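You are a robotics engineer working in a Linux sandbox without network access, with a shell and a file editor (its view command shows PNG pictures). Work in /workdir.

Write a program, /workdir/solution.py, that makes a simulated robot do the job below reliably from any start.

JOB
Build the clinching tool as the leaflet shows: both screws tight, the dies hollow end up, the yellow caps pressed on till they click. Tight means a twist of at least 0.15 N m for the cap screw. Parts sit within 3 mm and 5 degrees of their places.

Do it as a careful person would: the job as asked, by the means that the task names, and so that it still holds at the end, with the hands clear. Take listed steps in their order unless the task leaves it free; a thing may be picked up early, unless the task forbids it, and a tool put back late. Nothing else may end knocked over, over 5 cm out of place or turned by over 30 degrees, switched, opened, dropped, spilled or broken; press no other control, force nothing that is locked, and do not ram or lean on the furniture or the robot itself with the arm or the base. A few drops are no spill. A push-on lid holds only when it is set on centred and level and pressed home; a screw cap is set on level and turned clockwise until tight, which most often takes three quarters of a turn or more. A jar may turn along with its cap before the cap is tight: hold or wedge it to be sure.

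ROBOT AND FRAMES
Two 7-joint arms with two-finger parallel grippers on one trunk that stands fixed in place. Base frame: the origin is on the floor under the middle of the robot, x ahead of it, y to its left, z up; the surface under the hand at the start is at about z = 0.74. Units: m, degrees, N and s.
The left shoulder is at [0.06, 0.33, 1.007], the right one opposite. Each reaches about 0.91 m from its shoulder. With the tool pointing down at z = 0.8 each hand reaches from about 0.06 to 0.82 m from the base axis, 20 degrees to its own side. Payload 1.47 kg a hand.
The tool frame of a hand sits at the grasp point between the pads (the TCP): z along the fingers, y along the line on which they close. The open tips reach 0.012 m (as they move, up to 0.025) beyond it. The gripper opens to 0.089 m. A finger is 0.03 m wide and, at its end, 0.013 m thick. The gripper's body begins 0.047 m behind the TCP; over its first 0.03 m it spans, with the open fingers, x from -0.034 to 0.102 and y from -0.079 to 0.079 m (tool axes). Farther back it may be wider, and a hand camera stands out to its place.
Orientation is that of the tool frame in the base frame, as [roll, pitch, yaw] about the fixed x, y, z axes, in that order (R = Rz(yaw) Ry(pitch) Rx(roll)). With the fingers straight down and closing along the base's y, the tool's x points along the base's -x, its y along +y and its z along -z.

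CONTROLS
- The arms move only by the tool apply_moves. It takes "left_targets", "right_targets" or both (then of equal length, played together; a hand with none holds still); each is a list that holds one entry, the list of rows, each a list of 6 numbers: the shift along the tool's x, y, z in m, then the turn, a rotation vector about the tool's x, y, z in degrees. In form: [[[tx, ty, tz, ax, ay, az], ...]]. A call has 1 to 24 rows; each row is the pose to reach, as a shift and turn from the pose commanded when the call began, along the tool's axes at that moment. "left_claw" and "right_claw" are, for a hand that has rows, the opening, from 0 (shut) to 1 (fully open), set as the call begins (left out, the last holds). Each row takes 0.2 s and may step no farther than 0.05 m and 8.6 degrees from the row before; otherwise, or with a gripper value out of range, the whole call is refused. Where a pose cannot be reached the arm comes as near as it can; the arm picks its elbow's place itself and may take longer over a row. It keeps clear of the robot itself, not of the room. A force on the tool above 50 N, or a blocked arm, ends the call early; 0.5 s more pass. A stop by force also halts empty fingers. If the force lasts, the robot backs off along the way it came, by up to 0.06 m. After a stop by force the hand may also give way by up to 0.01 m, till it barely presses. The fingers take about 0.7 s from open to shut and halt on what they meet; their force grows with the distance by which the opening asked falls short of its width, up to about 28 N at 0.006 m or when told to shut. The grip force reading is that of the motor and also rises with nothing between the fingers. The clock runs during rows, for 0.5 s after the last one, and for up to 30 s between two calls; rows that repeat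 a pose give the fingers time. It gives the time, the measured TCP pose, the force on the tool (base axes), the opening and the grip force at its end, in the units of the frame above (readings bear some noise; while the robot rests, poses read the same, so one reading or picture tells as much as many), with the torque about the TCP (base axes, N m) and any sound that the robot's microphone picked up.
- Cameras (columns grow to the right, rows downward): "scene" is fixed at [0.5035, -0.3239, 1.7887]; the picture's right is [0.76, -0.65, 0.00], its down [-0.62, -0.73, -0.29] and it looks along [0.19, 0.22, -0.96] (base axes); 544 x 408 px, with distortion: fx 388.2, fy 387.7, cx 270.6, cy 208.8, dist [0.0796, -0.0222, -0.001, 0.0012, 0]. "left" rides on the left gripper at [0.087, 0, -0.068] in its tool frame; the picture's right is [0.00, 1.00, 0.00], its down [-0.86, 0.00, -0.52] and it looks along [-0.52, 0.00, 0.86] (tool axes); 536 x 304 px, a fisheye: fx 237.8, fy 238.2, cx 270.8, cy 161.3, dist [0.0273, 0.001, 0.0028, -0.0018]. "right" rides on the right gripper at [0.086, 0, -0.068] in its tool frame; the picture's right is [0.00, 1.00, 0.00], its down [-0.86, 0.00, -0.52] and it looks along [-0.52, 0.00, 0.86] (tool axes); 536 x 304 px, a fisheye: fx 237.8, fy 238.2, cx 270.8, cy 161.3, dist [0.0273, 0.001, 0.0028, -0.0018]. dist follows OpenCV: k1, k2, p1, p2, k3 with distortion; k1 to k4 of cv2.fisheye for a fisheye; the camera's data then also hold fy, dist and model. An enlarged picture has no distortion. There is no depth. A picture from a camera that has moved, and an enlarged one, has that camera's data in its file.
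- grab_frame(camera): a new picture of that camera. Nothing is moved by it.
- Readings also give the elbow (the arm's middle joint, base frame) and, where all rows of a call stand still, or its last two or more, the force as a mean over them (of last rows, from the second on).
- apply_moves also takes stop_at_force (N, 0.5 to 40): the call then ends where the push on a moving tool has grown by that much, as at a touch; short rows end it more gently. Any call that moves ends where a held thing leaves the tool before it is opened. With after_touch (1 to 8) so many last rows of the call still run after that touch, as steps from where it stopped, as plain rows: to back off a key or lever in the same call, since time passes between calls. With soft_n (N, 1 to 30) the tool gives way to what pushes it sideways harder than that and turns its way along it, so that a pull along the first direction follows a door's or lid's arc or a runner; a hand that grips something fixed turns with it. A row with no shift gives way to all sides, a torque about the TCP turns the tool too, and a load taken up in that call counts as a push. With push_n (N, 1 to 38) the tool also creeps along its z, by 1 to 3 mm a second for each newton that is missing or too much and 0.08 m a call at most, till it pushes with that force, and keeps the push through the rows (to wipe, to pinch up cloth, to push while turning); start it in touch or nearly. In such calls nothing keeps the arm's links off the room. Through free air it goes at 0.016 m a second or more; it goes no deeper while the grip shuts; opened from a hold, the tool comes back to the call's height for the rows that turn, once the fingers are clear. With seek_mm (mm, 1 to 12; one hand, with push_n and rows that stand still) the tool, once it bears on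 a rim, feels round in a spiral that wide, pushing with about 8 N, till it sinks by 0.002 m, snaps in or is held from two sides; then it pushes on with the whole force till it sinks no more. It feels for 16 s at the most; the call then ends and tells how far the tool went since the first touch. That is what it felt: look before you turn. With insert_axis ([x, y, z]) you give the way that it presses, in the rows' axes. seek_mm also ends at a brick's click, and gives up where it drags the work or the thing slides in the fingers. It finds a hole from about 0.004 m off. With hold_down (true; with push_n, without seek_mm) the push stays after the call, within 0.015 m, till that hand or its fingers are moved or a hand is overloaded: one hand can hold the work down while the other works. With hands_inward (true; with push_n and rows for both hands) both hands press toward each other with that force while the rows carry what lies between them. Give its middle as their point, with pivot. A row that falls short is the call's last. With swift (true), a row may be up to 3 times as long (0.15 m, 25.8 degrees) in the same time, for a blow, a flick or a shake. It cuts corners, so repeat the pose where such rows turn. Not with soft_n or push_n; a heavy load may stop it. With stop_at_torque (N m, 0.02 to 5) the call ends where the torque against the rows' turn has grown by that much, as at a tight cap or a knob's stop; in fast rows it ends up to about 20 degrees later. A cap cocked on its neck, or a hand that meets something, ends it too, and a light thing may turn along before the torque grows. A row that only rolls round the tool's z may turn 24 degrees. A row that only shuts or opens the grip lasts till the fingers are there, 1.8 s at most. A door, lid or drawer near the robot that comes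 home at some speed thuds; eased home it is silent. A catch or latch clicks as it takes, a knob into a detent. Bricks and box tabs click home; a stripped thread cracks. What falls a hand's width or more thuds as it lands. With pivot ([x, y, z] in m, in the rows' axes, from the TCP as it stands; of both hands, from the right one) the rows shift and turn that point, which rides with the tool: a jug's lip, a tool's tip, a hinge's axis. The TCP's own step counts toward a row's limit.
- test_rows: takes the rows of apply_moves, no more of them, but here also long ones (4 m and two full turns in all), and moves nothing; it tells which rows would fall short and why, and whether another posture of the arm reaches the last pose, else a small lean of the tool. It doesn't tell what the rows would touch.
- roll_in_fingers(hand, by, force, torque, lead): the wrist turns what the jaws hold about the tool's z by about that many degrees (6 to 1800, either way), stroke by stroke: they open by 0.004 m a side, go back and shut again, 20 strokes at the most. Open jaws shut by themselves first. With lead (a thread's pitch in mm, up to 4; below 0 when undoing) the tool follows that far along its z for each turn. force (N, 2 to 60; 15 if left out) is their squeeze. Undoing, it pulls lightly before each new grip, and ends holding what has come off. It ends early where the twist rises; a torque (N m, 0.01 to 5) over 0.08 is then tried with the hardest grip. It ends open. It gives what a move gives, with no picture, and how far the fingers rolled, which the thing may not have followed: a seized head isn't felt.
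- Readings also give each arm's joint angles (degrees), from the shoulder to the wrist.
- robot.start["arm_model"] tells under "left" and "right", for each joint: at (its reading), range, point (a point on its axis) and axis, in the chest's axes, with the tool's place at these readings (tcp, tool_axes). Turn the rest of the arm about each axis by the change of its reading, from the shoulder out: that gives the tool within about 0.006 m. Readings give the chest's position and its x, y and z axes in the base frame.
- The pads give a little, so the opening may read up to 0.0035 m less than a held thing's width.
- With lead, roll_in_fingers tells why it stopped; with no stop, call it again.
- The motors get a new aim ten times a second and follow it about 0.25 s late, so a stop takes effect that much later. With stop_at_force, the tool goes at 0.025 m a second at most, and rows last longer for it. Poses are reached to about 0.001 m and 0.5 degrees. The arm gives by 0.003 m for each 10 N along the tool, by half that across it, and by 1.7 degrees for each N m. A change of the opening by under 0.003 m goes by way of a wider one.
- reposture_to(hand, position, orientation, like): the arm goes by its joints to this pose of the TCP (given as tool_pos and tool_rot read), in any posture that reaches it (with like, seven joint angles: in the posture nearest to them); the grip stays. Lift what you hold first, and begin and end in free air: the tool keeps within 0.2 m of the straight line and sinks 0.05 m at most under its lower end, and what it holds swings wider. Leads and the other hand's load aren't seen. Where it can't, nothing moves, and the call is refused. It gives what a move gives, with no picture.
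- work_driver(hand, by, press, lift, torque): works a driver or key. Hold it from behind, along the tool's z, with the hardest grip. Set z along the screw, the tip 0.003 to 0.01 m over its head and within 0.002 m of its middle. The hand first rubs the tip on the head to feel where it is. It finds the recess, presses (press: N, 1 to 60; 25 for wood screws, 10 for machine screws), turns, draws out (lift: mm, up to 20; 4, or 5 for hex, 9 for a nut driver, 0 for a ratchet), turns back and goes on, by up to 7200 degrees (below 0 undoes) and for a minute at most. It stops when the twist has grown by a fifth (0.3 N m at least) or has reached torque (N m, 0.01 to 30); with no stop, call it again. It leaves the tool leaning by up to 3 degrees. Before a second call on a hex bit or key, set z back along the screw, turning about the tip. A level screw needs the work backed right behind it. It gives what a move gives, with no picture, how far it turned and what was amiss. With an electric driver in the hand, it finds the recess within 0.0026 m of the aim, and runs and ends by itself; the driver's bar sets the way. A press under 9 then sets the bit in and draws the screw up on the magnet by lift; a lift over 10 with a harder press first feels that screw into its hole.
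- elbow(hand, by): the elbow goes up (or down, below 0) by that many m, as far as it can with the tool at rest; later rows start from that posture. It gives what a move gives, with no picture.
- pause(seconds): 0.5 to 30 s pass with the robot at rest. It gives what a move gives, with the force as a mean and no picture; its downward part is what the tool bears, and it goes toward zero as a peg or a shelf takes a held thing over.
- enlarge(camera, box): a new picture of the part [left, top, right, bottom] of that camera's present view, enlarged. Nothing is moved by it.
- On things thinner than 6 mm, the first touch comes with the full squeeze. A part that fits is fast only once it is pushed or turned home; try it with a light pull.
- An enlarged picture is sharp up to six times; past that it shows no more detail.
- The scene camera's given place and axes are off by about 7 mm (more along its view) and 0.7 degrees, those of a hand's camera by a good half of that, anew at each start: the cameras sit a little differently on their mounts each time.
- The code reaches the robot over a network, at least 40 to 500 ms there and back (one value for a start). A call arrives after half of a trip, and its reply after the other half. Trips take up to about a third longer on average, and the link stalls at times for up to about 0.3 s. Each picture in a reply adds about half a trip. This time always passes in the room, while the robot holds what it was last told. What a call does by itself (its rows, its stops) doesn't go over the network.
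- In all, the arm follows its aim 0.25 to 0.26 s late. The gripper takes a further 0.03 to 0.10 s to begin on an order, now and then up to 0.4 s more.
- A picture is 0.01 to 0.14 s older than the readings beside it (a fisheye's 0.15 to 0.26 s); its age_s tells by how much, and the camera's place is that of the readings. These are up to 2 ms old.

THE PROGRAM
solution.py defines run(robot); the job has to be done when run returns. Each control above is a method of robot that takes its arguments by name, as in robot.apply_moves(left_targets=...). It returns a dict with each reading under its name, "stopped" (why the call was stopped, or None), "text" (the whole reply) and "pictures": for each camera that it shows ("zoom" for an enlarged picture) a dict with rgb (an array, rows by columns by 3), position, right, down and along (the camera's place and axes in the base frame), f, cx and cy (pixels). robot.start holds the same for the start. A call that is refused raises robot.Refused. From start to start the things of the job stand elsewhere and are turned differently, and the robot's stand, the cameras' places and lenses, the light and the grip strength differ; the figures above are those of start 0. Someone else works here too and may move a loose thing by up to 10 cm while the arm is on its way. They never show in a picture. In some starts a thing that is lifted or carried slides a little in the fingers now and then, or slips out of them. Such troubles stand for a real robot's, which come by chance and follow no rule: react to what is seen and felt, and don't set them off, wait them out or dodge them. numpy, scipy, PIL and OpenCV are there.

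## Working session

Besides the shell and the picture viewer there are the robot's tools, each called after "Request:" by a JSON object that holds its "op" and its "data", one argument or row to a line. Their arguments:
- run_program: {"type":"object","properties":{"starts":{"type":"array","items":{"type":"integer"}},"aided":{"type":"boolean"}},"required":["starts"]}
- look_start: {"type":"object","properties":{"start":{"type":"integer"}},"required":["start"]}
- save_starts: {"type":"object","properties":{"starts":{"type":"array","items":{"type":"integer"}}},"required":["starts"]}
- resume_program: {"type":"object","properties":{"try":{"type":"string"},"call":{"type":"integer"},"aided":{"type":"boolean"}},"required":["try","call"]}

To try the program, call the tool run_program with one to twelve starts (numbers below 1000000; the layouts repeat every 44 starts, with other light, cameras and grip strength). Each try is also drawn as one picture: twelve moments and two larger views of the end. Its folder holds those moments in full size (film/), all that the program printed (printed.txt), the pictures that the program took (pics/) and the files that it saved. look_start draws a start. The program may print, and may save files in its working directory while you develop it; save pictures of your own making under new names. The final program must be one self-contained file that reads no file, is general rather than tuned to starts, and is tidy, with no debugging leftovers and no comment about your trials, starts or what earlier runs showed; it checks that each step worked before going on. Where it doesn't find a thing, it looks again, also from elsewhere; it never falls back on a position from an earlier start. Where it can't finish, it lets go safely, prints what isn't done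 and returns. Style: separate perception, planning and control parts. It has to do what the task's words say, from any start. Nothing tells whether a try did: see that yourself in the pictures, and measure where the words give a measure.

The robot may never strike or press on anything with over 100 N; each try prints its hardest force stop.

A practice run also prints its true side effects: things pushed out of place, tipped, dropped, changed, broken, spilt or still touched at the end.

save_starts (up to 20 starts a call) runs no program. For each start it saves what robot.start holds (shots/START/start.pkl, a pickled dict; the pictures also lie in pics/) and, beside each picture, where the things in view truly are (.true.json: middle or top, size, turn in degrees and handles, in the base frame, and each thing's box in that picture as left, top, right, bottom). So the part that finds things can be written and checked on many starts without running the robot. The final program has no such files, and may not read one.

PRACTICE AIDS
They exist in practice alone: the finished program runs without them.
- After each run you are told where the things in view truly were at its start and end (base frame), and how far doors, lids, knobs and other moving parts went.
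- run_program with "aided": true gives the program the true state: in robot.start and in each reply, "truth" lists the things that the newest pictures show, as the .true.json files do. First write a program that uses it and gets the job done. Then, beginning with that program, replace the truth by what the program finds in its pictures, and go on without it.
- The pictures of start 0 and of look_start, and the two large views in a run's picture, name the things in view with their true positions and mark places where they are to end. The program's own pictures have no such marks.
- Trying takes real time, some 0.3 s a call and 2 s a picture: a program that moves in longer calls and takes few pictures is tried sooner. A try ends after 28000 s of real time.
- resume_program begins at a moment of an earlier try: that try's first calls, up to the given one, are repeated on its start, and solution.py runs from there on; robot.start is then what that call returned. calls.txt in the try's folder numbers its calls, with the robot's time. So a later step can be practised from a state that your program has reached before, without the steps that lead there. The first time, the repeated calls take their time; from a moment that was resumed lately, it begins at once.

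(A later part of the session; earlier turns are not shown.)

```bash
cd /workdir && cat src/a_geometry.py src/b_models.py
```

```text
"""Builds the clinching tool with two arms and their hand cameras.

The file has five parts: geometry, models of the things, perception, planning and control.
Lengths are in metres and angles in degrees. A pose is a 4 x 4 matrix in the base frame, and
most functions also take stacks of poses.
"""
from dataclasses import dataclass, field
from functools import cached_property, lru_cache, partial

import cv2
import numpy as np
from scipy.linalg import block_diag
from scipy.spatial.transform import Rotation

# ======================================================================================
# Geometry
# ======================================================================================

UP = np.array([0.0, 0.0, 1.0])


def rotation(vectors):
    """Rotation matrices of rotation vectors given in degrees."""
    vectors = np.array(vectors, float)
    matrices = Rotation.from_rotvec(vectors.reshape(-1, 3), degrees=True).as_matrix()
    return matrices.reshape(vectors.shape[:-1] + (3, 3))


def rotation_vector(matrices):
    vectors = Rotation.from_matrix(matrices.reshape(-1, 3, 3)).as_rotvec(degrees=True)
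    return vectors.reshape(matrices.shape[:-1])


def frame(position=(0, 0, 0), axes=np.eye(3)):
    position, axes = np.asarray(position, float), np.asarray(axes, float)
    pose = np.zeros(np.broadcast_shapes(position.shape[:-1], axes.shape[:-2]) + (4, 4))
    pose[..., :3, :3], pose[..., :3, 3], pose[..., 3, 3] = axes, position, 1
    return pose


def turn(axis, degrees):
    """Poses that only turn about 'x', 'y' or 'z'."""
    return frame(axes=rotation(np.multiply.outer(degrees, np.eye(3)["xyz".index(axis)])))


def origin(pose):
    return pose[..., :3, 3]


def axes(pose):
    return pose[..., :3, :3]


def z_axis(pose):
    return pose[..., :3, 2]


def inverse(pose):
    back = axes(pose).swapaxes(-1, -2)
    return frame(-(back @ origin(pose)[..., None])[..., 0], back)


def mapped(pose, points):
    """Points given in a pose's own axes, in the frame that the pose is given in."""
    points = np.asarray(points, float)
    if points.ndim == 1:
        return axes(pose) @ points + origin(pose)
    return points @ axes(pose).swapaxes(-1, -2) + origin(pose)[..., None, :]


def shifted(pose, shift):
    return frame(origin(pose) + shift, axes(pose))


def twisted(pose, twist, about):
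    """A pose shifted by twist[:3] and turned by twist[3:] about a point."""
    spin = rotation(twist[..., 3:])
    return frame(about + twist[..., :3] + spin @ (origin(pose) - about), spin @ axes(pose))


def unit(vectors):
    return vectors / (np.linalg.norm(vectors, axis=-1, keepdims=True) + 1e-12)


def angle(a, b):
    return np.degrees(np.arccos(np.clip(np.sum(unit(a) * unit(b), -1), -1, 1)))


def tilt(pose):
    return angle(z_axis(pose), UP)


def swing(a, b):
    """Rotation vectors of the shortest turns that take direction a to direction b."""
    return unit(np.cross(a, b)) * angle(a, b)[..., None]


def heading(vectors):
    return np.degrees(np.arctan2(vectors[..., 1], vectors[..., 0]))


def wrapped(degrees):
    return (degrees + 180) % 360 - 180


def ticks(length, spacing, least=1):
    """Evenly spread fractions of a length, about a spacing apart."""
    count = max(least, round(length / spacing))
    return (np.arange(count) + 0.5) / count


def circle(radius, spacing):
    """Unit vectors round the z axis."""
    phase = 2 * np.pi * ticks(2 * np.pi * radius, spacing, 14)
    return np.stack([np.cos(phase), np.sin(phase), 0 * phase], 1)


def combinations(*choices):
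    """Every way to take one value from each choice, as one array per choice."""
    return [grid.ravel() for grid in np.meshgrid(*choices)]


def batches(indices, size):
    """Indices in parts of a limited size, which bounds the memory that work on them takes."""
    return np.array_split(indices, len(indices) // max(size, 1) + 1)


def rows_of(*columns):
    """Samples as one array of (sample, quantity, xyz)."""
    return np.stack(np.broadcast_arrays(*columns), 1)


class Box:
    """A solid between two corners, optionally moved as a whole."""

    def __init__(self, low, high, pose=frame(), rounding=0.0):
        self.half, self.rounding = np.abs(np.subtract(high, low)) / 2, rounding
        self.pose = pose @ frame(np.add(low, high) / 2)
        self.back = inverse(self.pose)
        signs = np.array([[x, y, z] for x in (-1, 1) for y in (-1, 1) for z in (-1, 1)])
        self.hull = mapped(self.pose, signs * self.half)

    def _placed(self, samples):
        samples = np.concatenate(samples) @ axes(self.pose).T
        samples[:, 0] += origin(self.pose)
        return samples

    def creases(self, spacing):
        """Samples of the edges: place, direction and the normals of the two faces."""
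        samples = []
        for i in range(3):
            along, first, second = np.roll(np.eye(3), -i, 0)
            run = np.outer(2 * ticks(2 * self.half[i], spacing) - 1, along)
            samples += [rows_of((run + a + b) * self.half, along, a, b)
                        for a in (first, -first) for b in (second, -second)]
        return self._placed(samples)

    def skin(self, spacing):
        """Samples of the faces: place and normal."""
        samples = []
        for i in range(3):
            normal, first, second = np.roll(np.eye(3), -i, 0)
            u, v = np.meshgrid(*(2 * ticks(2 * self.half @ side, spacing) - 1 for side in (first, second)))
            sheet = np.outer(u, first) + np.outer(v, second)
            samples += [rows_of((sheet + n) * self.half, n) for n in (normal, -normal)]
        return self._placed(samples)

    def depth(self, points):
        return np.min(self.half - abs(mapped(self.back, points)), -1)

    def crossing(self, points, eye, shrink):
        """Where the lines from the points to the eye enter and leave the solid."""
        points = mapped(self.back, points)
        rays = mapped(self.back, eye) - points + 1e-12
        ends = (np.array([[[-1]], [[1]]]) * (self.half - shrink) - points) / rays
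        return ends.min(0).max(1), ends.max(0).min(1)


class Cylinder:
    """A solid round a line that is parallel to z."""

    rounding = 0.0

    def __init__(self, radius, bottom, top, x=0.0, bevel=0.00015):
        self.radius, self.bottom, self.top, self.bevel = radius, bottom, top, bevel
        self.foot = np.array([x, 0.0, 0.0])
        self.hull = np.concatenate([self._ring(z, circle(radius, 0.006)) for z in (bottom, top)])

    def _ring(self, z, outward):
        return self.foot + z * UP + self.radius * outward

    def _heights(self, spacing):
        return self.bottom + (self.top - self.bottom) * ticks(self.top - self.bottom, spacing)

    def creases(self, spacing):
        out = circle(self.radius, spacing)
        return np.concatenate([rows_of(self._ring(z, out) - self.bevel * (out + face), np.cross(UP, out), out, face)
                               for z, face in ((self.bottom, -UP), (self.top, UP))])

    def flanks(self, spacing):
        """Points of the axis, each with a signed radius: the side on which its outline lies."""
        return [[*(self.foot + z * UP), side * self.radius] for z in self._heights(spacing) for side in (-1, 1)]

    def skin(self, spacing):
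        out = circle(self.radius, spacing)
        wall = [rows_of(self._ring(z, out), out) for z in self._heights(spacing)]
        ends = [rows_of(self._ring(z, 0.8 * out), face) for z, face in ((self.bottom, -UP), (self.top, UP))]
        return np.concatenate(wall + ends)

    def depth(self, points):
        aside = np.linalg.norm((points - self.foot)[:, :2], axis=1)
        return np.minimum.reduce([self.radius - aside, points[:, 2] - self.bottom, self.top - points[:, 2]])

    def crossing(self, points, eye, shrink):
        rays = eye - points + 1e-12
        flat, off = rays[:, :2], (points - self.foot)[:, :2]
        a, b = np.sum(flat * flat, 1), np.sum(flat * off, 1)
        root = np.sqrt(np.maximum(b * b - a * (np.sum(off * off, 1) - (self.radius - shrink) ** 2), 0))
        ends = (np.array([[self.bottom + shrink], [self.top - shrink]]) - points[:, 2]) / rays[:, 2]
        return np.maximum((-b - root) / a, ends.min(0)), np.minimum((-b + root) / a, ends.max(0))


class Shape:
    """Solids, and the rims of holes in them: (radius, x, z, +1 if it opens upward or -1)."""

    def __init__(self, solids, rims=()):
        self.solids, self.rims = solids, rims
        self.hull = np.concatenate([solid.hull for solid in solids])
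        self.centre = (self.hull.min(0) + self.hull.max(0)) / 2
        self.radius = np.linalg.norm(self.hull - self.centre, axis=1).max()
        self.spacing = spacing = max(self.radius / 20, 0.0015)
        creases = [solid.creases(spacing) for solid in solids]
        rounding = np.repeat([solid.rounding for solid in solids], [len(samples) for samples in creases])
        for radius, x, z, facing in rims:
            out = circle(radius, spacing)
            creases.append(rows_of([x, 0, z] + radius * out, np.cross(UP, out), facing * UP, facing * UP))
        self.creases = np.concatenate(creases)
        self.rounding = np.pad(rounding, (0, len(self.creases) - len(rounding)))
        flanks = [row for solid in solids if isinstance(solid, Cylinder) for row in solid.flanks(spacing)]
        self.flanks = np.reshape(flanks, (-1, 4))
        self._coarse = max(self.radius / 18, 0.003)

    @cached_property
    def skin(self):
        return np.concatenate([solid.skin(self._coarse) for solid in self.solids])

    @cached_property
    def cloud(self):
        """Points all over the surface, for keeping clear of it."""
        return np.concatenate([self.skin[:, 0]] + [s.creases(self._coarse)[:, 0] for s in self.solids])

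    def outline(self, eyes, every=1):
        """The edges as seen from each eye: places, directions and whether they face it."""
        creases, rounding, flanks = self.creases[::every], self.rounding[::every, None], self.flanks[::every]
        places = creases[:, 0] - rounding * (creases[:, 2] + creases[:, 3])
        first, second = (eyes @ creases[:, k].T > np.sum(creases[:, k] * places, 1) for k in (2, 3))
        places, facing = np.broadcast_to(places, (len(eyes), *places.shape)), first | second
        if rounding.any():      # a rounded edge shows only where the line of sight grazes it
            out = unit(np.cross(creases[:, 1], eyes[:, None] - places))
            places = places + rounding * out * np.sign(np.sum(out * (creases[:, 2] + creases[:, 3]), -1, keepdims=True))
            facing &= ~(first & second & (rounding[:, 0] > 0))
        toward = (eyes[:, None] - flanks[:, :3]) * [1, 1, 0]
        reach = np.linalg.norm(toward, axis=-1, keepdims=True) + 1e-9
        sine = np.minimum(np.abs(flanks[:, 3:]) / reach, 1)
        aside = toward[..., [1, 0, 2]] * [-1, 1, 0] * np.sqrt(1 - sine ** 2) * np.sign(flanks[:, 3:])
        sides = flanks[:, :3] + (toward * sine + aside) * np.abs(flanks[:, 3:]) / reach
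        directions = np.concatenate([creases[:, 1], np.tile(UP, (len(flanks), 1))])
        return np.concatenate([places, sides], 1), directions, np.concatenate([facing, sine[..., 0] < 0.7], 1)

    def encloses(self, points, depth):
        within = np.max([solid.depth(points) for solid in self.solids], 0) > depth
        for radius, x, _, _ in self.rims:
            within &= np.hypot(points[:, 0] - x, points[:, 1]) > radius + 3 * depth
        return within

    def hides(self, points, eye):
        hidden = np.zeros(len(points), bool)
        for solid in self.solids:
            enter, leave = solid.crossing(points, eye, 0.0002 + 0.35 * solid.rounding)
            hidden |= (leave > np.maximum(enter, 0) + 1e-9) & (enter < 1)
        return hidden


# ======================================================================================
# Models of the things
# ======================================================================================

TABLE, GREY, BEIGE, YELLOW, BLUE, RED = range(6)
TABLE_HEIGHT = 0.74


def slab(length, width, bottom, top, x=0.0, y=0.0):
    return Box((x - length / 2, y - width / 2, bottom), (x + length / 2, y + width / 2, top))


def bores(radius, xs, *faces):
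    return [(radius, x, z, facing) for x in xs for z, facing in faces]


def both(x):
    return -x, x


@dataclass(eq=False)
class Hold:
    """A stretch along the z of any of the frames, on which pads that close along its y can bear."""
    width: float
    bottom: float
    top: float
    frames: np.ndarray = field(default_factory=lambda: frame()[None])
    flat: bool = False


def by_the_ends(radius, length):
    return Hold(length, -radius, radius, frame(length / 2 * UP) @ turn("x", [90, -90]), flat=True)


@dataclass(eq=False)
class Kind:
    """A sort of thing. Its own z points up as it sits in the finished tool."""
    name: str
    shape: Shape
    colours: tuple
    period: int = 180           # the turn about its own z that leaves it the same; 0 if it is round
    count: int = 1
    bare: float = -np.inf       # below this height it is bare steel, whatever its colour
    deck: Box = None            # the solid on whose top other things may come to lie
    rolls: tuple = (0,)         # the turns about its own x at which it can rest
    stages: tuple = ()          # those at which it may be let go for a new grip, to rest or to tip over
    holds: tuple = ()           # none if it is fixed to the bench
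    weight: float = 0.0
    balance: float = 0.0        # the height of its centre of gravity

    @cached_property
    def coat(self):
        """The samples of its skin that have its colour."""
        return self.shape.skin[self.shape.skin[:, 0, 2] >= self.bare]


@dataclass(eq=False)
class Thing:
    kind: Kind
    pose: np.ndarray
    fitted: bool = False        # it is in its place in the tool
    doubtful: bool = False      # it wants a closer look

    @property
    def centre(self):
        return mapped(self.pose, self.kind.shape.centre)

    @property
    def hull(self):
        return mapped(self.pose, self.kind.shape.hull)

    @property
    def loose(self):
        return bool(self.kind.holds) and not self.fitted


BASE_TOP, BLOCK_TOP = 0.025, 0.043
SCREW_X, DIE_X, PILLAR_X = 0.040, 0.014, 0.084
THREAD_PITCH, THREAD_DEPTH, SCREW_LENGTH = 0.00125, 0.0057, 0.032

BASE_SLAB = slab(0.23, 0.11, 0.003, BASE_TOP)
BLOCK_SLAB = slab(0.108, 0.04, 0, 0.018)
PLATE_SLAB = slab(0.208, 0.044, 0, 0.016)
RACK_SLAB = slab(0.24, 0.05, 0.003, 0.018)
REST_FOOT = slab(0.149, 0.069, 0, 0.0037)

BASE = Kind("base", Shape(
    [slab(0.28, 0.12, 0, 0.003), BASE_SLAB] + [slab(0.08, 0.008, BASE_TOP, 0.031, y=y) for y in both(0.0244)],
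    bores(0.0081, both(PILLAR_X), (BASE_TOP, 1)) + bores(0.004, both(SCREW_X), (BASE_TOP, 1))),
    (GREY,), deck=BASE_SLAB)
LEAFLET = Kind("leaflet", Shape(
    [slab(0.42, 0.19, 0, 0.003),
     Box((-0.21, 0, 0), (0.21, 0.003, 0.305), frame((0, -0.0965, 0.0015)) @ turn("x", -30))]),
    (BEIGE, GREY), period=360)
RACK = Kind("rack", Shape([slab(0.272, 0.046, 0, 0.003), RACK_SLAB]), (BEIGE,), deck=RACK_SLAB)
REST = Kind("rest", Shape([REST_FOOT] + [slab(0.0155, 0.0655, 0.0037, 0.0256, x) for x in both(0.056)]),
            (BEIGE,), deck=REST_FOOT)
HOLDER = Kind("key holder", Shape([slab(0.0635, 0.0353, 0, 0.003), slab(0.0318, 0.0318, 0.003, 0.0495)],
                                  bores(0.0042, [0], (0.0495, 1))), (BEIGE,))

KEY = Kind("hex key", Shape([Cylinder(0.0031, 0, 0.1155),
                             Box((-0.0415, -0.009, 0.1155), (0.0415, 0.009, 0.1335), rounding=0.004)]),
           (RED,), bare=0.115, rolls=(0, 90, 180), stages=(90,), weight=1.0, balance=0.118,
           holds=(Hold(0.018, 0.118, 0.133, frame(np.outer([-0.008, 0, 0.008], [1, 0, 0])), flat=True),
                  Hold(0.006, 0.02, 0.11, turn("z", [90]))))
BLOCK = Kind("die block", Shape(
    [BLOCK_SLAB], bores(0.0044, both(SCREW_X), (0, -1), (0.018, 1)) + bores(0.0083, both(DIE_X), (0, -1), (0.018, 1))),
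    (GREY,), deck=BLOCK_SLAB, rolls=(0, 90), stages=(0, 45), weight=4.9, balance=0.009,
    holds=(Hold(0.04, 0, 0.018, flat=True),
           Hold(0.018, -0.02, 0.02, frame(0.009 * UP) @ turn("x", [90, -90]), flat=True)))
SCREW = Kind("cap screw", Shape([Cylinder(0.0038, 0, 0.024, bevel=0.0005), Cylinder(0.0065, 0.024, 0.032)],
                                bores(0.0036, [0], (0.032, 1))),
             (GREY,), 0, 2, rolls=(0, 35, 83, 180), stages=(0, 83, 110), weight=0.15, balance=0.02,
             holds=(Hold(0.013, 0.024, 0.032), Hold(0.0076, 0, 0.022),
                    Hold(0.033, -0.004, 0.004, frame((0.002, 0, 0.016)) @ turn("y", -7) @ turn("x", [90, -90]))))
DIE = Kind("die", Shape([Cylinder(0.008, 0, 0.03)], bores(0.0045, [0], (0.03, 1))),
           (YELLOW, BEIGE), 0, 2, rolls=(0, 90, 180), stages=(0, 12, 90, 110), weight=0.5, balance=0.015,
           holds=(Hold(0.016, 0, 0.03), by_the_ends(0.008, 0.03)))
PILLAR = Kind("pillar", Shape([Cylinder(0.008, 0, 0.02), Cylinder(0.016, 0.02, 0.025), Cylinder(0.008, 0.025, 0.0965),
                               Cylinder(0.005, 0.103, 0.104)]),
              (GREY,), 0, 2, rolls=(0, 96), stages=(0, 96), weight=2.0, balance=0.045,
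              holds=(Hold(0.016, 0.026, 0.096), Hold(0.016, 0, 0.019)))
SPRING = Kind("spring", Shape([Cylinder(0.0155, 0, 0.044)], bores(0.0086, [0], (0, -1), (0.044, 1))),
              (BLUE,), 0, 2, rolls=(0, 90), stages=(0, 90), weight=0.5, balance=0.022,
              holds=(Hold(0.031, 0, 0.044), by_the_ends(0.0155, 0.044)))
PLATE = Kind("punch plate", Shape(
    [PLATE_SLAB, Cylinder(0.011, 0.016, 0.046)]
    + [Cylinder(0.0053, -0.006, 0, x) for x in both(DIE_X)]
    + [Cylinder(0.0025, -0.014, -0.006, x) for x in both(DIE_X)],
    bores(0.0085, both(PILLAR_X), (0, -1), (0.016, 1))),
    (GREY,), deck=PLATE_SLAB, rolls=(0, 36, 90, 111, 180), stages=(36, 150), weight=4.6, balance=0.011,
    holds=(Hold(0.044, 0, 0.016, flat=True), Hold(0.022, 0.016, 0.046, turn("z", np.arange(0, 180, 30))),
           Hold(0.016, -0.022, 0.022, frame((0.04, 0, 0.008)) @ turn("x", [90, -90]), flat=True)))
CAP = Kind("yellow cap", Shape([Cylinder(0.013, 0, 0.0195)], bores(0.008, [0], (0, -1))),
           (YELLOW,), 0, 2, rolls=(0, 90, 180), stages=(0, 20, 90, 110), weight=0.1, balance=0.011,
           holds=(Hold(0.026, 0, 0.0195), by_the_ends(0.013, 0.0195)))

# Large and plainly coloured things come first, so that they explain their pixels away.
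KINDS = RACK, REST, HOLDER, KEY, PLATE, BLOCK, SPRING, PILLAR, CAP, DIE, SCREW


@dataclass(eq=False)
class Step:
    """One picture of the leaflet: where a kind goes, in the axes of the base."""
    kind: Kind
    xs: tuple
    height: float               # of the part's own origin when it has been put in
    entry: float                # how far above that it first meets what guides it
    push: float                 # the force that takes it home
    slack: float = 0.0          # it may be let go this far short, and drops the rest
    clicks: bool = False
    slides: bool = False        # nothing guides it along its own x
    roomy: bool = False         # it cannot jam, so where it stops early it bears on the rim


STEPS = (
    Step(BLOCK, (0,), BASE_TOP, 0.006, 6, slides=True),
    Step(SCREW, both(SCREW_X), BLOCK_TOP - 0.024 + THREAD_DEPTH, 0.0183, 5, slack=0.013, roomy=True),
    Step(DIE, both(DIE_X), BASE_TOP, 0.018, 12),
    Step(PILLAR, both(PILLAR_X), BASE_TOP - 0.02, 0.02, 12),
    Step(SPRING, both(PILLAR_X), 0.03, 0.079, 5, slack=0.02),
    Step(PLATE, (0,), 0.074, 0.035, 6),
    Step(CAP, both(PILLAR_X), 0.094, 0.015, 14, clicks=True))
KEY_RETURN = Step(KEY, (0,), 0.004, 0.0455, 4, slack=0.01, roomy=True)      # in the axes of its holder


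# The gripper, in the tool's axes.
FULL_GAP, PAD_WIDTH, PAD_LENGTH = 0.0889, 0.03, 0.04
CAMERA_PLACE = np.array([0.0865, 0.0, -0.0678])


def fingertip(gap):
    """How far the tips reach beyond the TCP at an opening."""
    return np.sqrt(0.055 ** 2 - (gap / 2 - 0.0089) ** 2) - 0.03


@lru_cache(maxsize=None)
def gripper(gap):
    half, tip = gap / 2, fingertip(gap)
    fingers = [Box((-0.015, s * half, tip - PAD_LENGTH), (0.015, s * (half + 0.013), tip)) for s in both(1)]
    knuckles = [Box((-0.016, s * half, -0.047), (0.016, s * (half + 0.033), tip - PAD_LENGTH)) for s in both(1)]
    body = [slab(0.072, 0.11, -0.16, -0.047), slab(0.016, 0.162, -0.09, -0.045), slab(0.09, 0.09, -0.3, -0.16),
            slab(0.057, 0.04, -0.122, -0.08, x=-0.0285)]
    camera = [slab(0.085, 0.036, -0.13, -0.06, x=0.0725)]
    return fingers + knuckles + body + camera


@lru_cache(maxsize=None)
def gripper_in_view(gap):
    return Kind("gripper", Shape(gripper(gap)[:6]), (GREY,))
```

```bash
cd /workdir && cat src/c_perception.py | head -330
```

```text
# ======================================================================================
# Perception: fits the models' edges to the pictures of the hand cameras
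# ======================================================================================

TABLE_TINT = np.array([0.856, 1.0, 0.882], np.float32)      # the bench's green under white light
POSSIBLE, LIKELY, SURE = 0.28, 0.36, 0.64                   # qualities of a fit
GRAIN = np.float32(1 / 64)                                  # pictures are kept as whole multiples of this


def packed(values):
    return np.int8(np.clip(np.round(values / GRAIN), -127, 127))


def grown(mask, by):
    return cv2.dilate(np.uint8(mask), np.ones((2 * by + 1,) * 2, np.uint8)) > 0


def closed(mask, by):
    return ~grown(~grown(mask, by), by)


def camera_axes(picture):
    """The stated axes of a picture's camera, with the rounding of their figures taken out."""
    left, _, right = np.linalg.svd(np.stack([picture[name] for name in ("right", "down", "along")], 1))
    return left @ right


class Camera:
    """What has been learnt about one hand's camera."""

    def __init__(self):
        self.mount = frame()        # its true pose, seen from its stated one
        self.balance = None         # gains that take out its colour cast


class View:
    """An enlarged picture, with the pose and opening of the hand that took it."""

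    def __init__(self, picture, camera, tool, gap):
        self.camera, self.tool = camera, tool
        self.focal, self.middle = picture["f"], np.array([picture["cx"], picture["cy"]])
        self.stated = frame(mapped(tool, CAMERA_PLACE), camera_axes(picture))
        self.fingers = Thing(gripper_in_view(round(gap, 3)), tool)
        self.image = np.uint16(cv2.GaussianBlur(np.asarray(picture["rgb"], np.float32), (0, 0), 0.8) / GRAIN)
        self.size = np.array(self.image.shape[1::-1])
        self._fields = {}
        if camera.balance is None:
            camera.balance = TABLE_TINT / self._table_colour()

    @property
    def pose(self):
        return self.stated @ self.camera.mount

    def project(self, points):
        seen = mapped(inverse(self.pose), points)
        return seen[..., :2] / np.maximum(seen[..., 2:], 1e-3) * self.focal + self.middle

    def contains(self, pixels, margin=3):
        return np.all((pixels >= margin) & (pixels < self.size - 1 - margin), -1)

    def at(self, layer, pixels):
        index = np.clip(pixels + 0.5, 0, self.size - 1).astype(np.int32)
        return layer[index[..., 1], index[..., 0]]

    def on_plane(self, pixels, height):
        rays = np.c_[(pixels - self.middle) / self.focal, np.ones(len(pixels))] @ axes(self.pose).T
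        return origin(self.pose) + rays * (height - self.pose[2, 3]) / np.minimum(rays[:, 2:], -1e-3)

    def footprint(self, height):
        """What a coarse grid of pixels shows of a level."""
        return self.on_plane(np.indices((40, 30)).reshape(2, -1).T * self.size / [39, 29], height)

    def _table_colour(self):
        spots = combinations(np.arange(0.45, 0.85, 0.01), np.arange(-0.45, 0.45, 0.01), TABLE_HEIGHT)
        pixels = self.project(np.column_stack(spots))
        colours = GRAIN * self.at(self.image, pixels[self.contains(pixels)]) + 1
        green = colours[:, 1] / (colours[:, 0] + colours[:, 2])
        colour = np.median(colours[green > np.median(green)], 0)
        return colour / colour[1]

    @cached_property
    def labels(self):
        """The colour class of every pixel."""
        red, green, blue = cv2.split(np.log(GRAIN * self.image * self.camera.balance + 6))
        warm, cool = red - green, blue - green
        labels = np.full(warm.shape, GREY, np.uint8)
        labels[(warm < -0.065) & (cool < -0.045)] = TABLE
        labels[(warm > 0) & (warm - cool > 0.085)] = BEIGE
        labels[(cool < -0.45) & (warm > -0.15)] = YELLOW
        labels[(cool > 0.18) & (cool - warm > 0.35)] = BLUE
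        labels[(warm > 0.6) & (cool > -0.5)] = RED
        return labels

    @cached_property
    def edges(self):
        """Thin edges: how sure each is, and the cosine and sine of twice its normal's angle."""
        shade = np.sqrt(GRAIN * self.image + 10) * 20
        dx, dy = (cv2.Sobel(shade, cv2.CV_32F, *order, scale=1 / 8) for order in ((1, 0), (0, 1)))
        cosine, sine = np.mean(dx * dx - dy * dy, 2), np.mean(2 * dx * dy, 2)
        power = np.hypot(cosine, sine) + 1e-6
        normal = np.arctan2(sine, cosine) / 2
        rows, columns = np.indices(power.shape, np.float32)
        beside = [cv2.remap(power, columns + s * np.cos(normal), rows + s * np.sin(normal), cv2.INTER_LINEAR)
                  for s in both(1)]
        floor = max(2.0, 5 * np.sqrt(np.median(power)))
        sure = np.where((power > np.maximum(*beside)) & (power > floor ** 2 / 4), power / (power + floor ** 2), 0)
        return packed(np.dstack([sure, sure * cosine / power, sure * sine / power]))

    def field(self, blur):
        """The edges' directions, smeared so that a near miss still scores."""
        if blur not in self._fields:
            self._fields[blur] = packed(cv2.GaussianBlur(GRAIN * self.edges[..., 1:], (0, 0), blur) * 2.3 * blur)
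        return self._fields[blur]

    def silhouette(self, things, grow=0, above=0.0):
        """The pixels covered by those solids of some things that reach above a height."""
        mask = np.zeros(self.image.shape[:2], np.uint8)
        for thing in things:
            for hull in (mapped(thing.pose, solid.hull) for solid in thing.kind.shape.solids):
                if hull[:, 2].max() > above:
                    corners = np.clip(self.project(hull), -20000, 20000)
                    cv2.fillConvexPoly(mask, cv2.convexHull(np.round(corners).astype(np.int32)), 1)
        return grown(mask, grow)

    def drawing(self, things, grow):
        """The pixels near the visible edges of some things."""
        mask = np.zeros(self.image.shape[:2], np.uint8)
        for thing in things:
            points, pixels, normals = self.outline(thing, [])
            ranges = np.linalg.norm(points - origin(self.pose), axis=1, keepdims=True)
            along = 0.6 * thing.kind.shape.spacing * self.focal / ranges * normals[:, ::-1] * [-1, 1]
            cv2.polylines(mask, np.round(np.stack([pixels - along, pixels + along], 1)).astype(np.int32), False, 1)
        return grown(mask, grow)

    def beyond(self, outline):
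        """The pixels that look past the bench."""
        pixels = np.indices(self.size[::-1] // 4)[::-1].reshape(2, -1).T * 4
        coarse = inside(outline, self.on_plane(pixels, TABLE_HEIGHT)).reshape(self.size[::-1] // 4) < 0.005
        return cv2.resize(np.uint8(coarse), self.size.tolist()) > 0

    def sees(self, points, things):
        """Which points are in the picture and hidden neither by the things nor by the fingers."""
        seen = self.contains(self.project(points))
        eye, middle = origin(self.pose), points.mean(0)
        spread = np.linalg.norm(points - middle, axis=1).max()
        for thing in [self.fingers, *things]:
            along = np.clip((thing.centre - middle) @ (eye - middle) / np.sum((eye - middle) ** 2), 0, 1)
            if np.linalg.norm(thing.centre - middle - along * (eye - middle)) < thing.kind.shape.radius + spread:
                back = inverse(thing.pose)
                seen[seen] = ~thing.kind.shape.hides(mapped(back, points[seen]), mapped(back, eye))
        return seen

    def outline(self, thing, others):
        """The visible edge points of a thing, their pixels, and the edges' normals there."""
        eye = mapped(inverse(thing.pose), origin(self.pose))
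        points, directions, facing = thing.kind.shape.outline(eye[None])
        points, directions = mapped(thing.pose, points[0]), directions @ axes(thing.pose).T
        keep = facing[0] & (np.abs(angle(directions, points - origin(self.pose)) - 90) < 75)
        if keep.any():
            keep[keep] = self.sees(points[keep], [thing, *others])
        pixels = self.project(points[keep])
        along = unit(self.project(points[keep] + 1e-4 * directions[keep]) - pixels)
        return points[keep], pixels, along[:, ::-1] * [-1, 1]

    def nearest_edges(self, pixels, normals, reach):
        """How far along each normal the likeliest edge lies, and how sure that edge is."""
        steps = np.arange(-reach - 1, reach + 1.1, 0.5)
        lines = pixels[:, None] + steps[:, None] * normals[:, None]
        along = normals[:, None, ::-1] * [-1, 1]
        profile = sum(GRAIN * cv2.remap(self.image, (lines + k * along).astype(np.float32), None, cv2.INTER_LINEAR,
                                        borderMode=cv2.BORDER_REPLICATE) for k in (-1.5, 0, 1.5)) / 3
        slope = np.linalg.norm(profile[:, 2:] - profile[:, :-2], axis=2)
        before, here, after, steps = slope[:, :-2], slope[:, 1:-1], slope[:, 2:], steps[2:-2]
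        merit = ((here >= before) & (here > after)) * np.sqrt(here) * np.exp(-0.5 * (steps / (0.8 * reach)) ** 2)
        best = np.arange(len(pixels)), merit.argmax(1)
        bend = np.minimum(before[best] - 2 * here[best] + after[best], -1e-6)
        offsets = steps[best[1]] + np.clip(0.25 * (before[best] - after[best]) / bend, -0.5, 0.5)
        return offsets, (merit[best] > 0) * here[best] ** 2 / (here[best] ** 2 + 3.5 ** 2)


def rough_scores(kind, poses, views, blur, samples=60):
    """How well each of many poses matches the pictures' edges, with nothing taken as hidden."""
    every = max(1, (len(kind.shape.creases) + len(kind.shape.flanks)) // samples) | 1
    total, count = np.zeros(len(poses)), np.zeros(len(poses))
    centres = mapped(poses, kind.shape.centre)
    for view in views:
        margin = -0.5 * kind.shape.radius * view.focal / np.linalg.norm(centres.mean(0) - origin(view.pose))
        within = np.flatnonzero(view.contains(view.project(centres), margin))
        for chunk in batches(within, 30000 // samples):
            local = inverse(view.pose) @ poses[chunk]
            points, directions, facing = kind.shape.outline(origin(inverse(local)), every)
            points, directions = mapped(local, points), directions @ axes(local).swapaxes(1, 2)
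            flat = points[..., :2] / np.maximum(points[..., 2:], 1e-3)
            dx, dy = np.moveaxis(directions[..., :2] - flat * directions[..., 2:], -1, 0)
            pixels = flat * view.focal + view.middle
            facing &= view.contains(pixels)
            cosine, sine = np.moveaxis(GRAIN * view.at(view.field(blur), pixels), -1, 0)
            agree = (cosine * (dy * dy - dx * dx) - sine * 2 * dx * dy) / (dx * dx + dy * dy + 0.02)
            total[chunk] += np.sum(np.minimum(agree, 1) * facing, 1)
            count[chunk] += facing.sum(1)
    return total / (count + 0.2 * samples)


def climb(thing, views, spread, count, blurs):
    """Moves a thing to the best of random nearby poses, in ever smaller steps."""
    chance = np.random.default_rng(0)
    for step, blur in enumerate(blurs):
        twists = chance.normal(size=(count, 6)) * spread * 0.6 ** step
        twists[0] = 0
        poses = twisted(thing.pose, twists, thing.centre)
        thing.pose = poses[np.argmax(rough_scores(thing.kind, poses, views, blur, 100))]


def refine(thing, views, others, spread, reaches, about=None):
    """Fits a thing's pose to the edges. It is expected within the spread (three shifts and three turns, along
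    the axes of a frame and about its origin) of where it was. Returns the information that the edges hold on it."""
    about = frame(thing.centre) if about is None else about
    weight = np.kron(np.eye(2), axes(about)) / np.asarray(spread)
    # One more unknown for each picture: with its bevels, a loose part may look a little larger or smaller.
    prior = block_diag(weight @ weight.T, np.eye(len(views)) / (0.001 if thing.kind.holds else 1e-7) ** 2)
    moved, information = np.zeros(len(prior)), np.zeros_like(prior)
    for reach in reaches:
        slopes, offsets, sure, pivot = [], [], [], origin(about) + moved[:3]
        for view, own in zip(views, np.eye(len(views))):
            points, pixels, normals = view.outline(thing, others)
            if len(points):
                seen = mapped(inverse(view.pose), points)
                pull = np.c_[normals, -np.sum(normals * seen[:, :2], 1) / seen[:, 2]] * view.focal / seen[:, 2:]
                pull = pull @ axes(view.pose).T
                growth = np.sum(pull * (points - thing.centre), 1) / thing.kind.shape.radius
                slopes.append(np.c_[pull, np.radians(np.cross(points - pivot, pull)), np.outer(growth, own)])
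                for found, values in zip((offsets, sure), view.nearest_edges(pixels, normals, reach)):
                    found.append(values)
        if not slopes:
            break
        slopes, offsets, sure = map(np.concatenate, (slopes, offsets, sure))
        step = np.zeros(len(prior))
        for scale in np.array([3, 2, 1, 1, 1]) * max(0.35, reach / 6):
            trust = sure / (1 + ((offsets - slopes @ step) / scale) ** 2)
            information = slopes.T @ (slopes * trust[:, None])
            step = np.linalg.solve(information + prior, slopes.T @ (trust * offsets) - prior @ moved)
        thing.pose = twisted(thing.pose, step[:6], pivot)
        moved[:6] += step[:6]
    return information[:6, :6]


def support(thing, views, others):
    """From 0 to 1, how well the pictures bear a thing out; and the share of its edges that they show."""
    shape, found, tinted = thing.kind.shape, [], []
    colours = thing.kind.colours[:1 if thing.kind.holds else None]
    skin, bare = mapped(thing.pose, shape.skin[:, 0]), shape.skin[:, 0, 2] < thing.kind.bare
    for view in views:
        points, pixels, normals = view.outline(thing, others)
        if len(points):
            slack = max(1.0, 0.0004 * view.focal / np.linalg.norm(thing.centre - origin(view.pose)))
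            doubled = np.stack([normals[:, 0] ** 2 - normals[:, 1] ** 2, 2 * normals[:, 0] * normals[:, 1]], 1)
            across = np.linspace(-slack, slack, 5)[:, None] * normals[:, None]
            near = GRAIN * view.at(view.edges, pixels[:, None] + across)
            agree = np.sum(near[..., 1:] * doubled[:, None], -1)
            found.extend(np.max(np.where(agree > 0.6 * near[..., 0], near[..., 0], 0), 1))
            keep = angle(shape.skin[:, 1] @ axes(thing.pose).T, origin(view.pose) - skin) < 70
            keep[keep] = view.sees(skin[keep], [thing, *others])
            labels = view.at(view.labels, view.project(skin[keep]))
            right = np.where(bare[keep], labels == GREY, np.isin(labels, colours))
            tinted.extend(right + 0.4 * (labels == TABLE) * (GREY in colours))      # steel mirrors the bench
    shown = len(found) / len(shape.creases)
    if shown < 0.12 or not tinted:
        return 0.0, 0.0
    return float(np.mean(found) * min(1, np.mean(tinted) / 0.55)), shown


def quality(thing, views, others):
    return support(thing, views, others)[0]


def possibility(thing, others):
    """1 for a pose in the open, down to 0 for one that is sunk in the bench or in other things."""
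    skin = mapped(thing.pose, thing.kind.shape.skin[:, 0])
    sunk = skin[:, 2] < TABLE_HEIGHT - 0.002
    for other in others:
        if np.linalg.norm(other.centre - thing.centre) < other.kind.shape.radius + thing.kind.shape.radius:
            sunk |= other.kind.shape.encloses(mapped(inverse(other.pose), skin), 0.0015)
    return np.clip(1.1 - 4 * sunk.mean(), 0, 1)


def evidence(thing, views, others):
    """Like the quality, but of two fits that are borne out the one that explains more edges has more."""
    score, shown = support(thing, views, others)
    return score * shown ** 0.25 * possibility(thing, others)


def refit(thing, views, others, seeds, about=None):
    """The best of the fits from several seeds, and its quality. A seed is a pose, the spread round it
    and a handicap that says how unlikely it is. The likeliest comes first."""
    results = []
    for pose, spread, handicap in seeds:
        seen = Thing(thing.kind, pose)
        refine(seen, views, others, spread, (10, 6, 3, 2), about)
        results.append((quality(seen, views, others) + 0.04 - handicap, seen))
        if results[0][0] > SURE + 0.1:
            break
    return ranked(results)[0]


def isolation(thing, views, others, outline):
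    """1 for a thing with nothing but the bench and known things round it, less if it is part of something else."""
    strange = []
    for view in views:
        width = int(0.012 * view.focal / np.linalg.norm(thing.centre - origin(view.pose)))
        halo = view.silhouette([thing], width + 2) & ~view.silhouette([thing, view.fingers, *others], 2 + width // 4)
        over_bench = inside(outline, view.on_plane(np.argwhere(halo)[:, ::-1], TABLE_HEIGHT)) > 0
        strange.extend(view.labels[halo][over_bench] != TABLE)
    return 1 - max(np.sum(strange) / (len(strange) + 50) - 0.12, 0) / 0.6


def table_outline(views):
    """The corners of the bench top, in the plan."""
    x, y = np.meshgrid(np.arange(0.1, 1.4, 0.01), np.arange(-1, 1, 0.01))
    grid = np.dstack([x, y, np.full(x.shape, TABLE_HEIGHT)])
    green = np.zeros(x.shape, np.uint8)
    for view in views:
        pixels = view.project(grid)
        solid = cv2.morphologyEx(np.uint8(view.labels == TABLE), cv2.MORPH_OPEN, np.ones((7, 7), np.uint8))
        green |= view.at(solid, pixels) & view.contains(pixels)
    _, patches, sizes, _ = cv2.connectedComponentsWithStats(green)
    largest = 1 + np.argmax(sizes[1:, cv2.CC_STAT_AREA])
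    corners = cv2.boxPoints(cv2.minAreaRect(grid[patches == largest, :2].astype(np.float32)))
    return cv2.convexHull(corners)[:, 0].astype(float)
```

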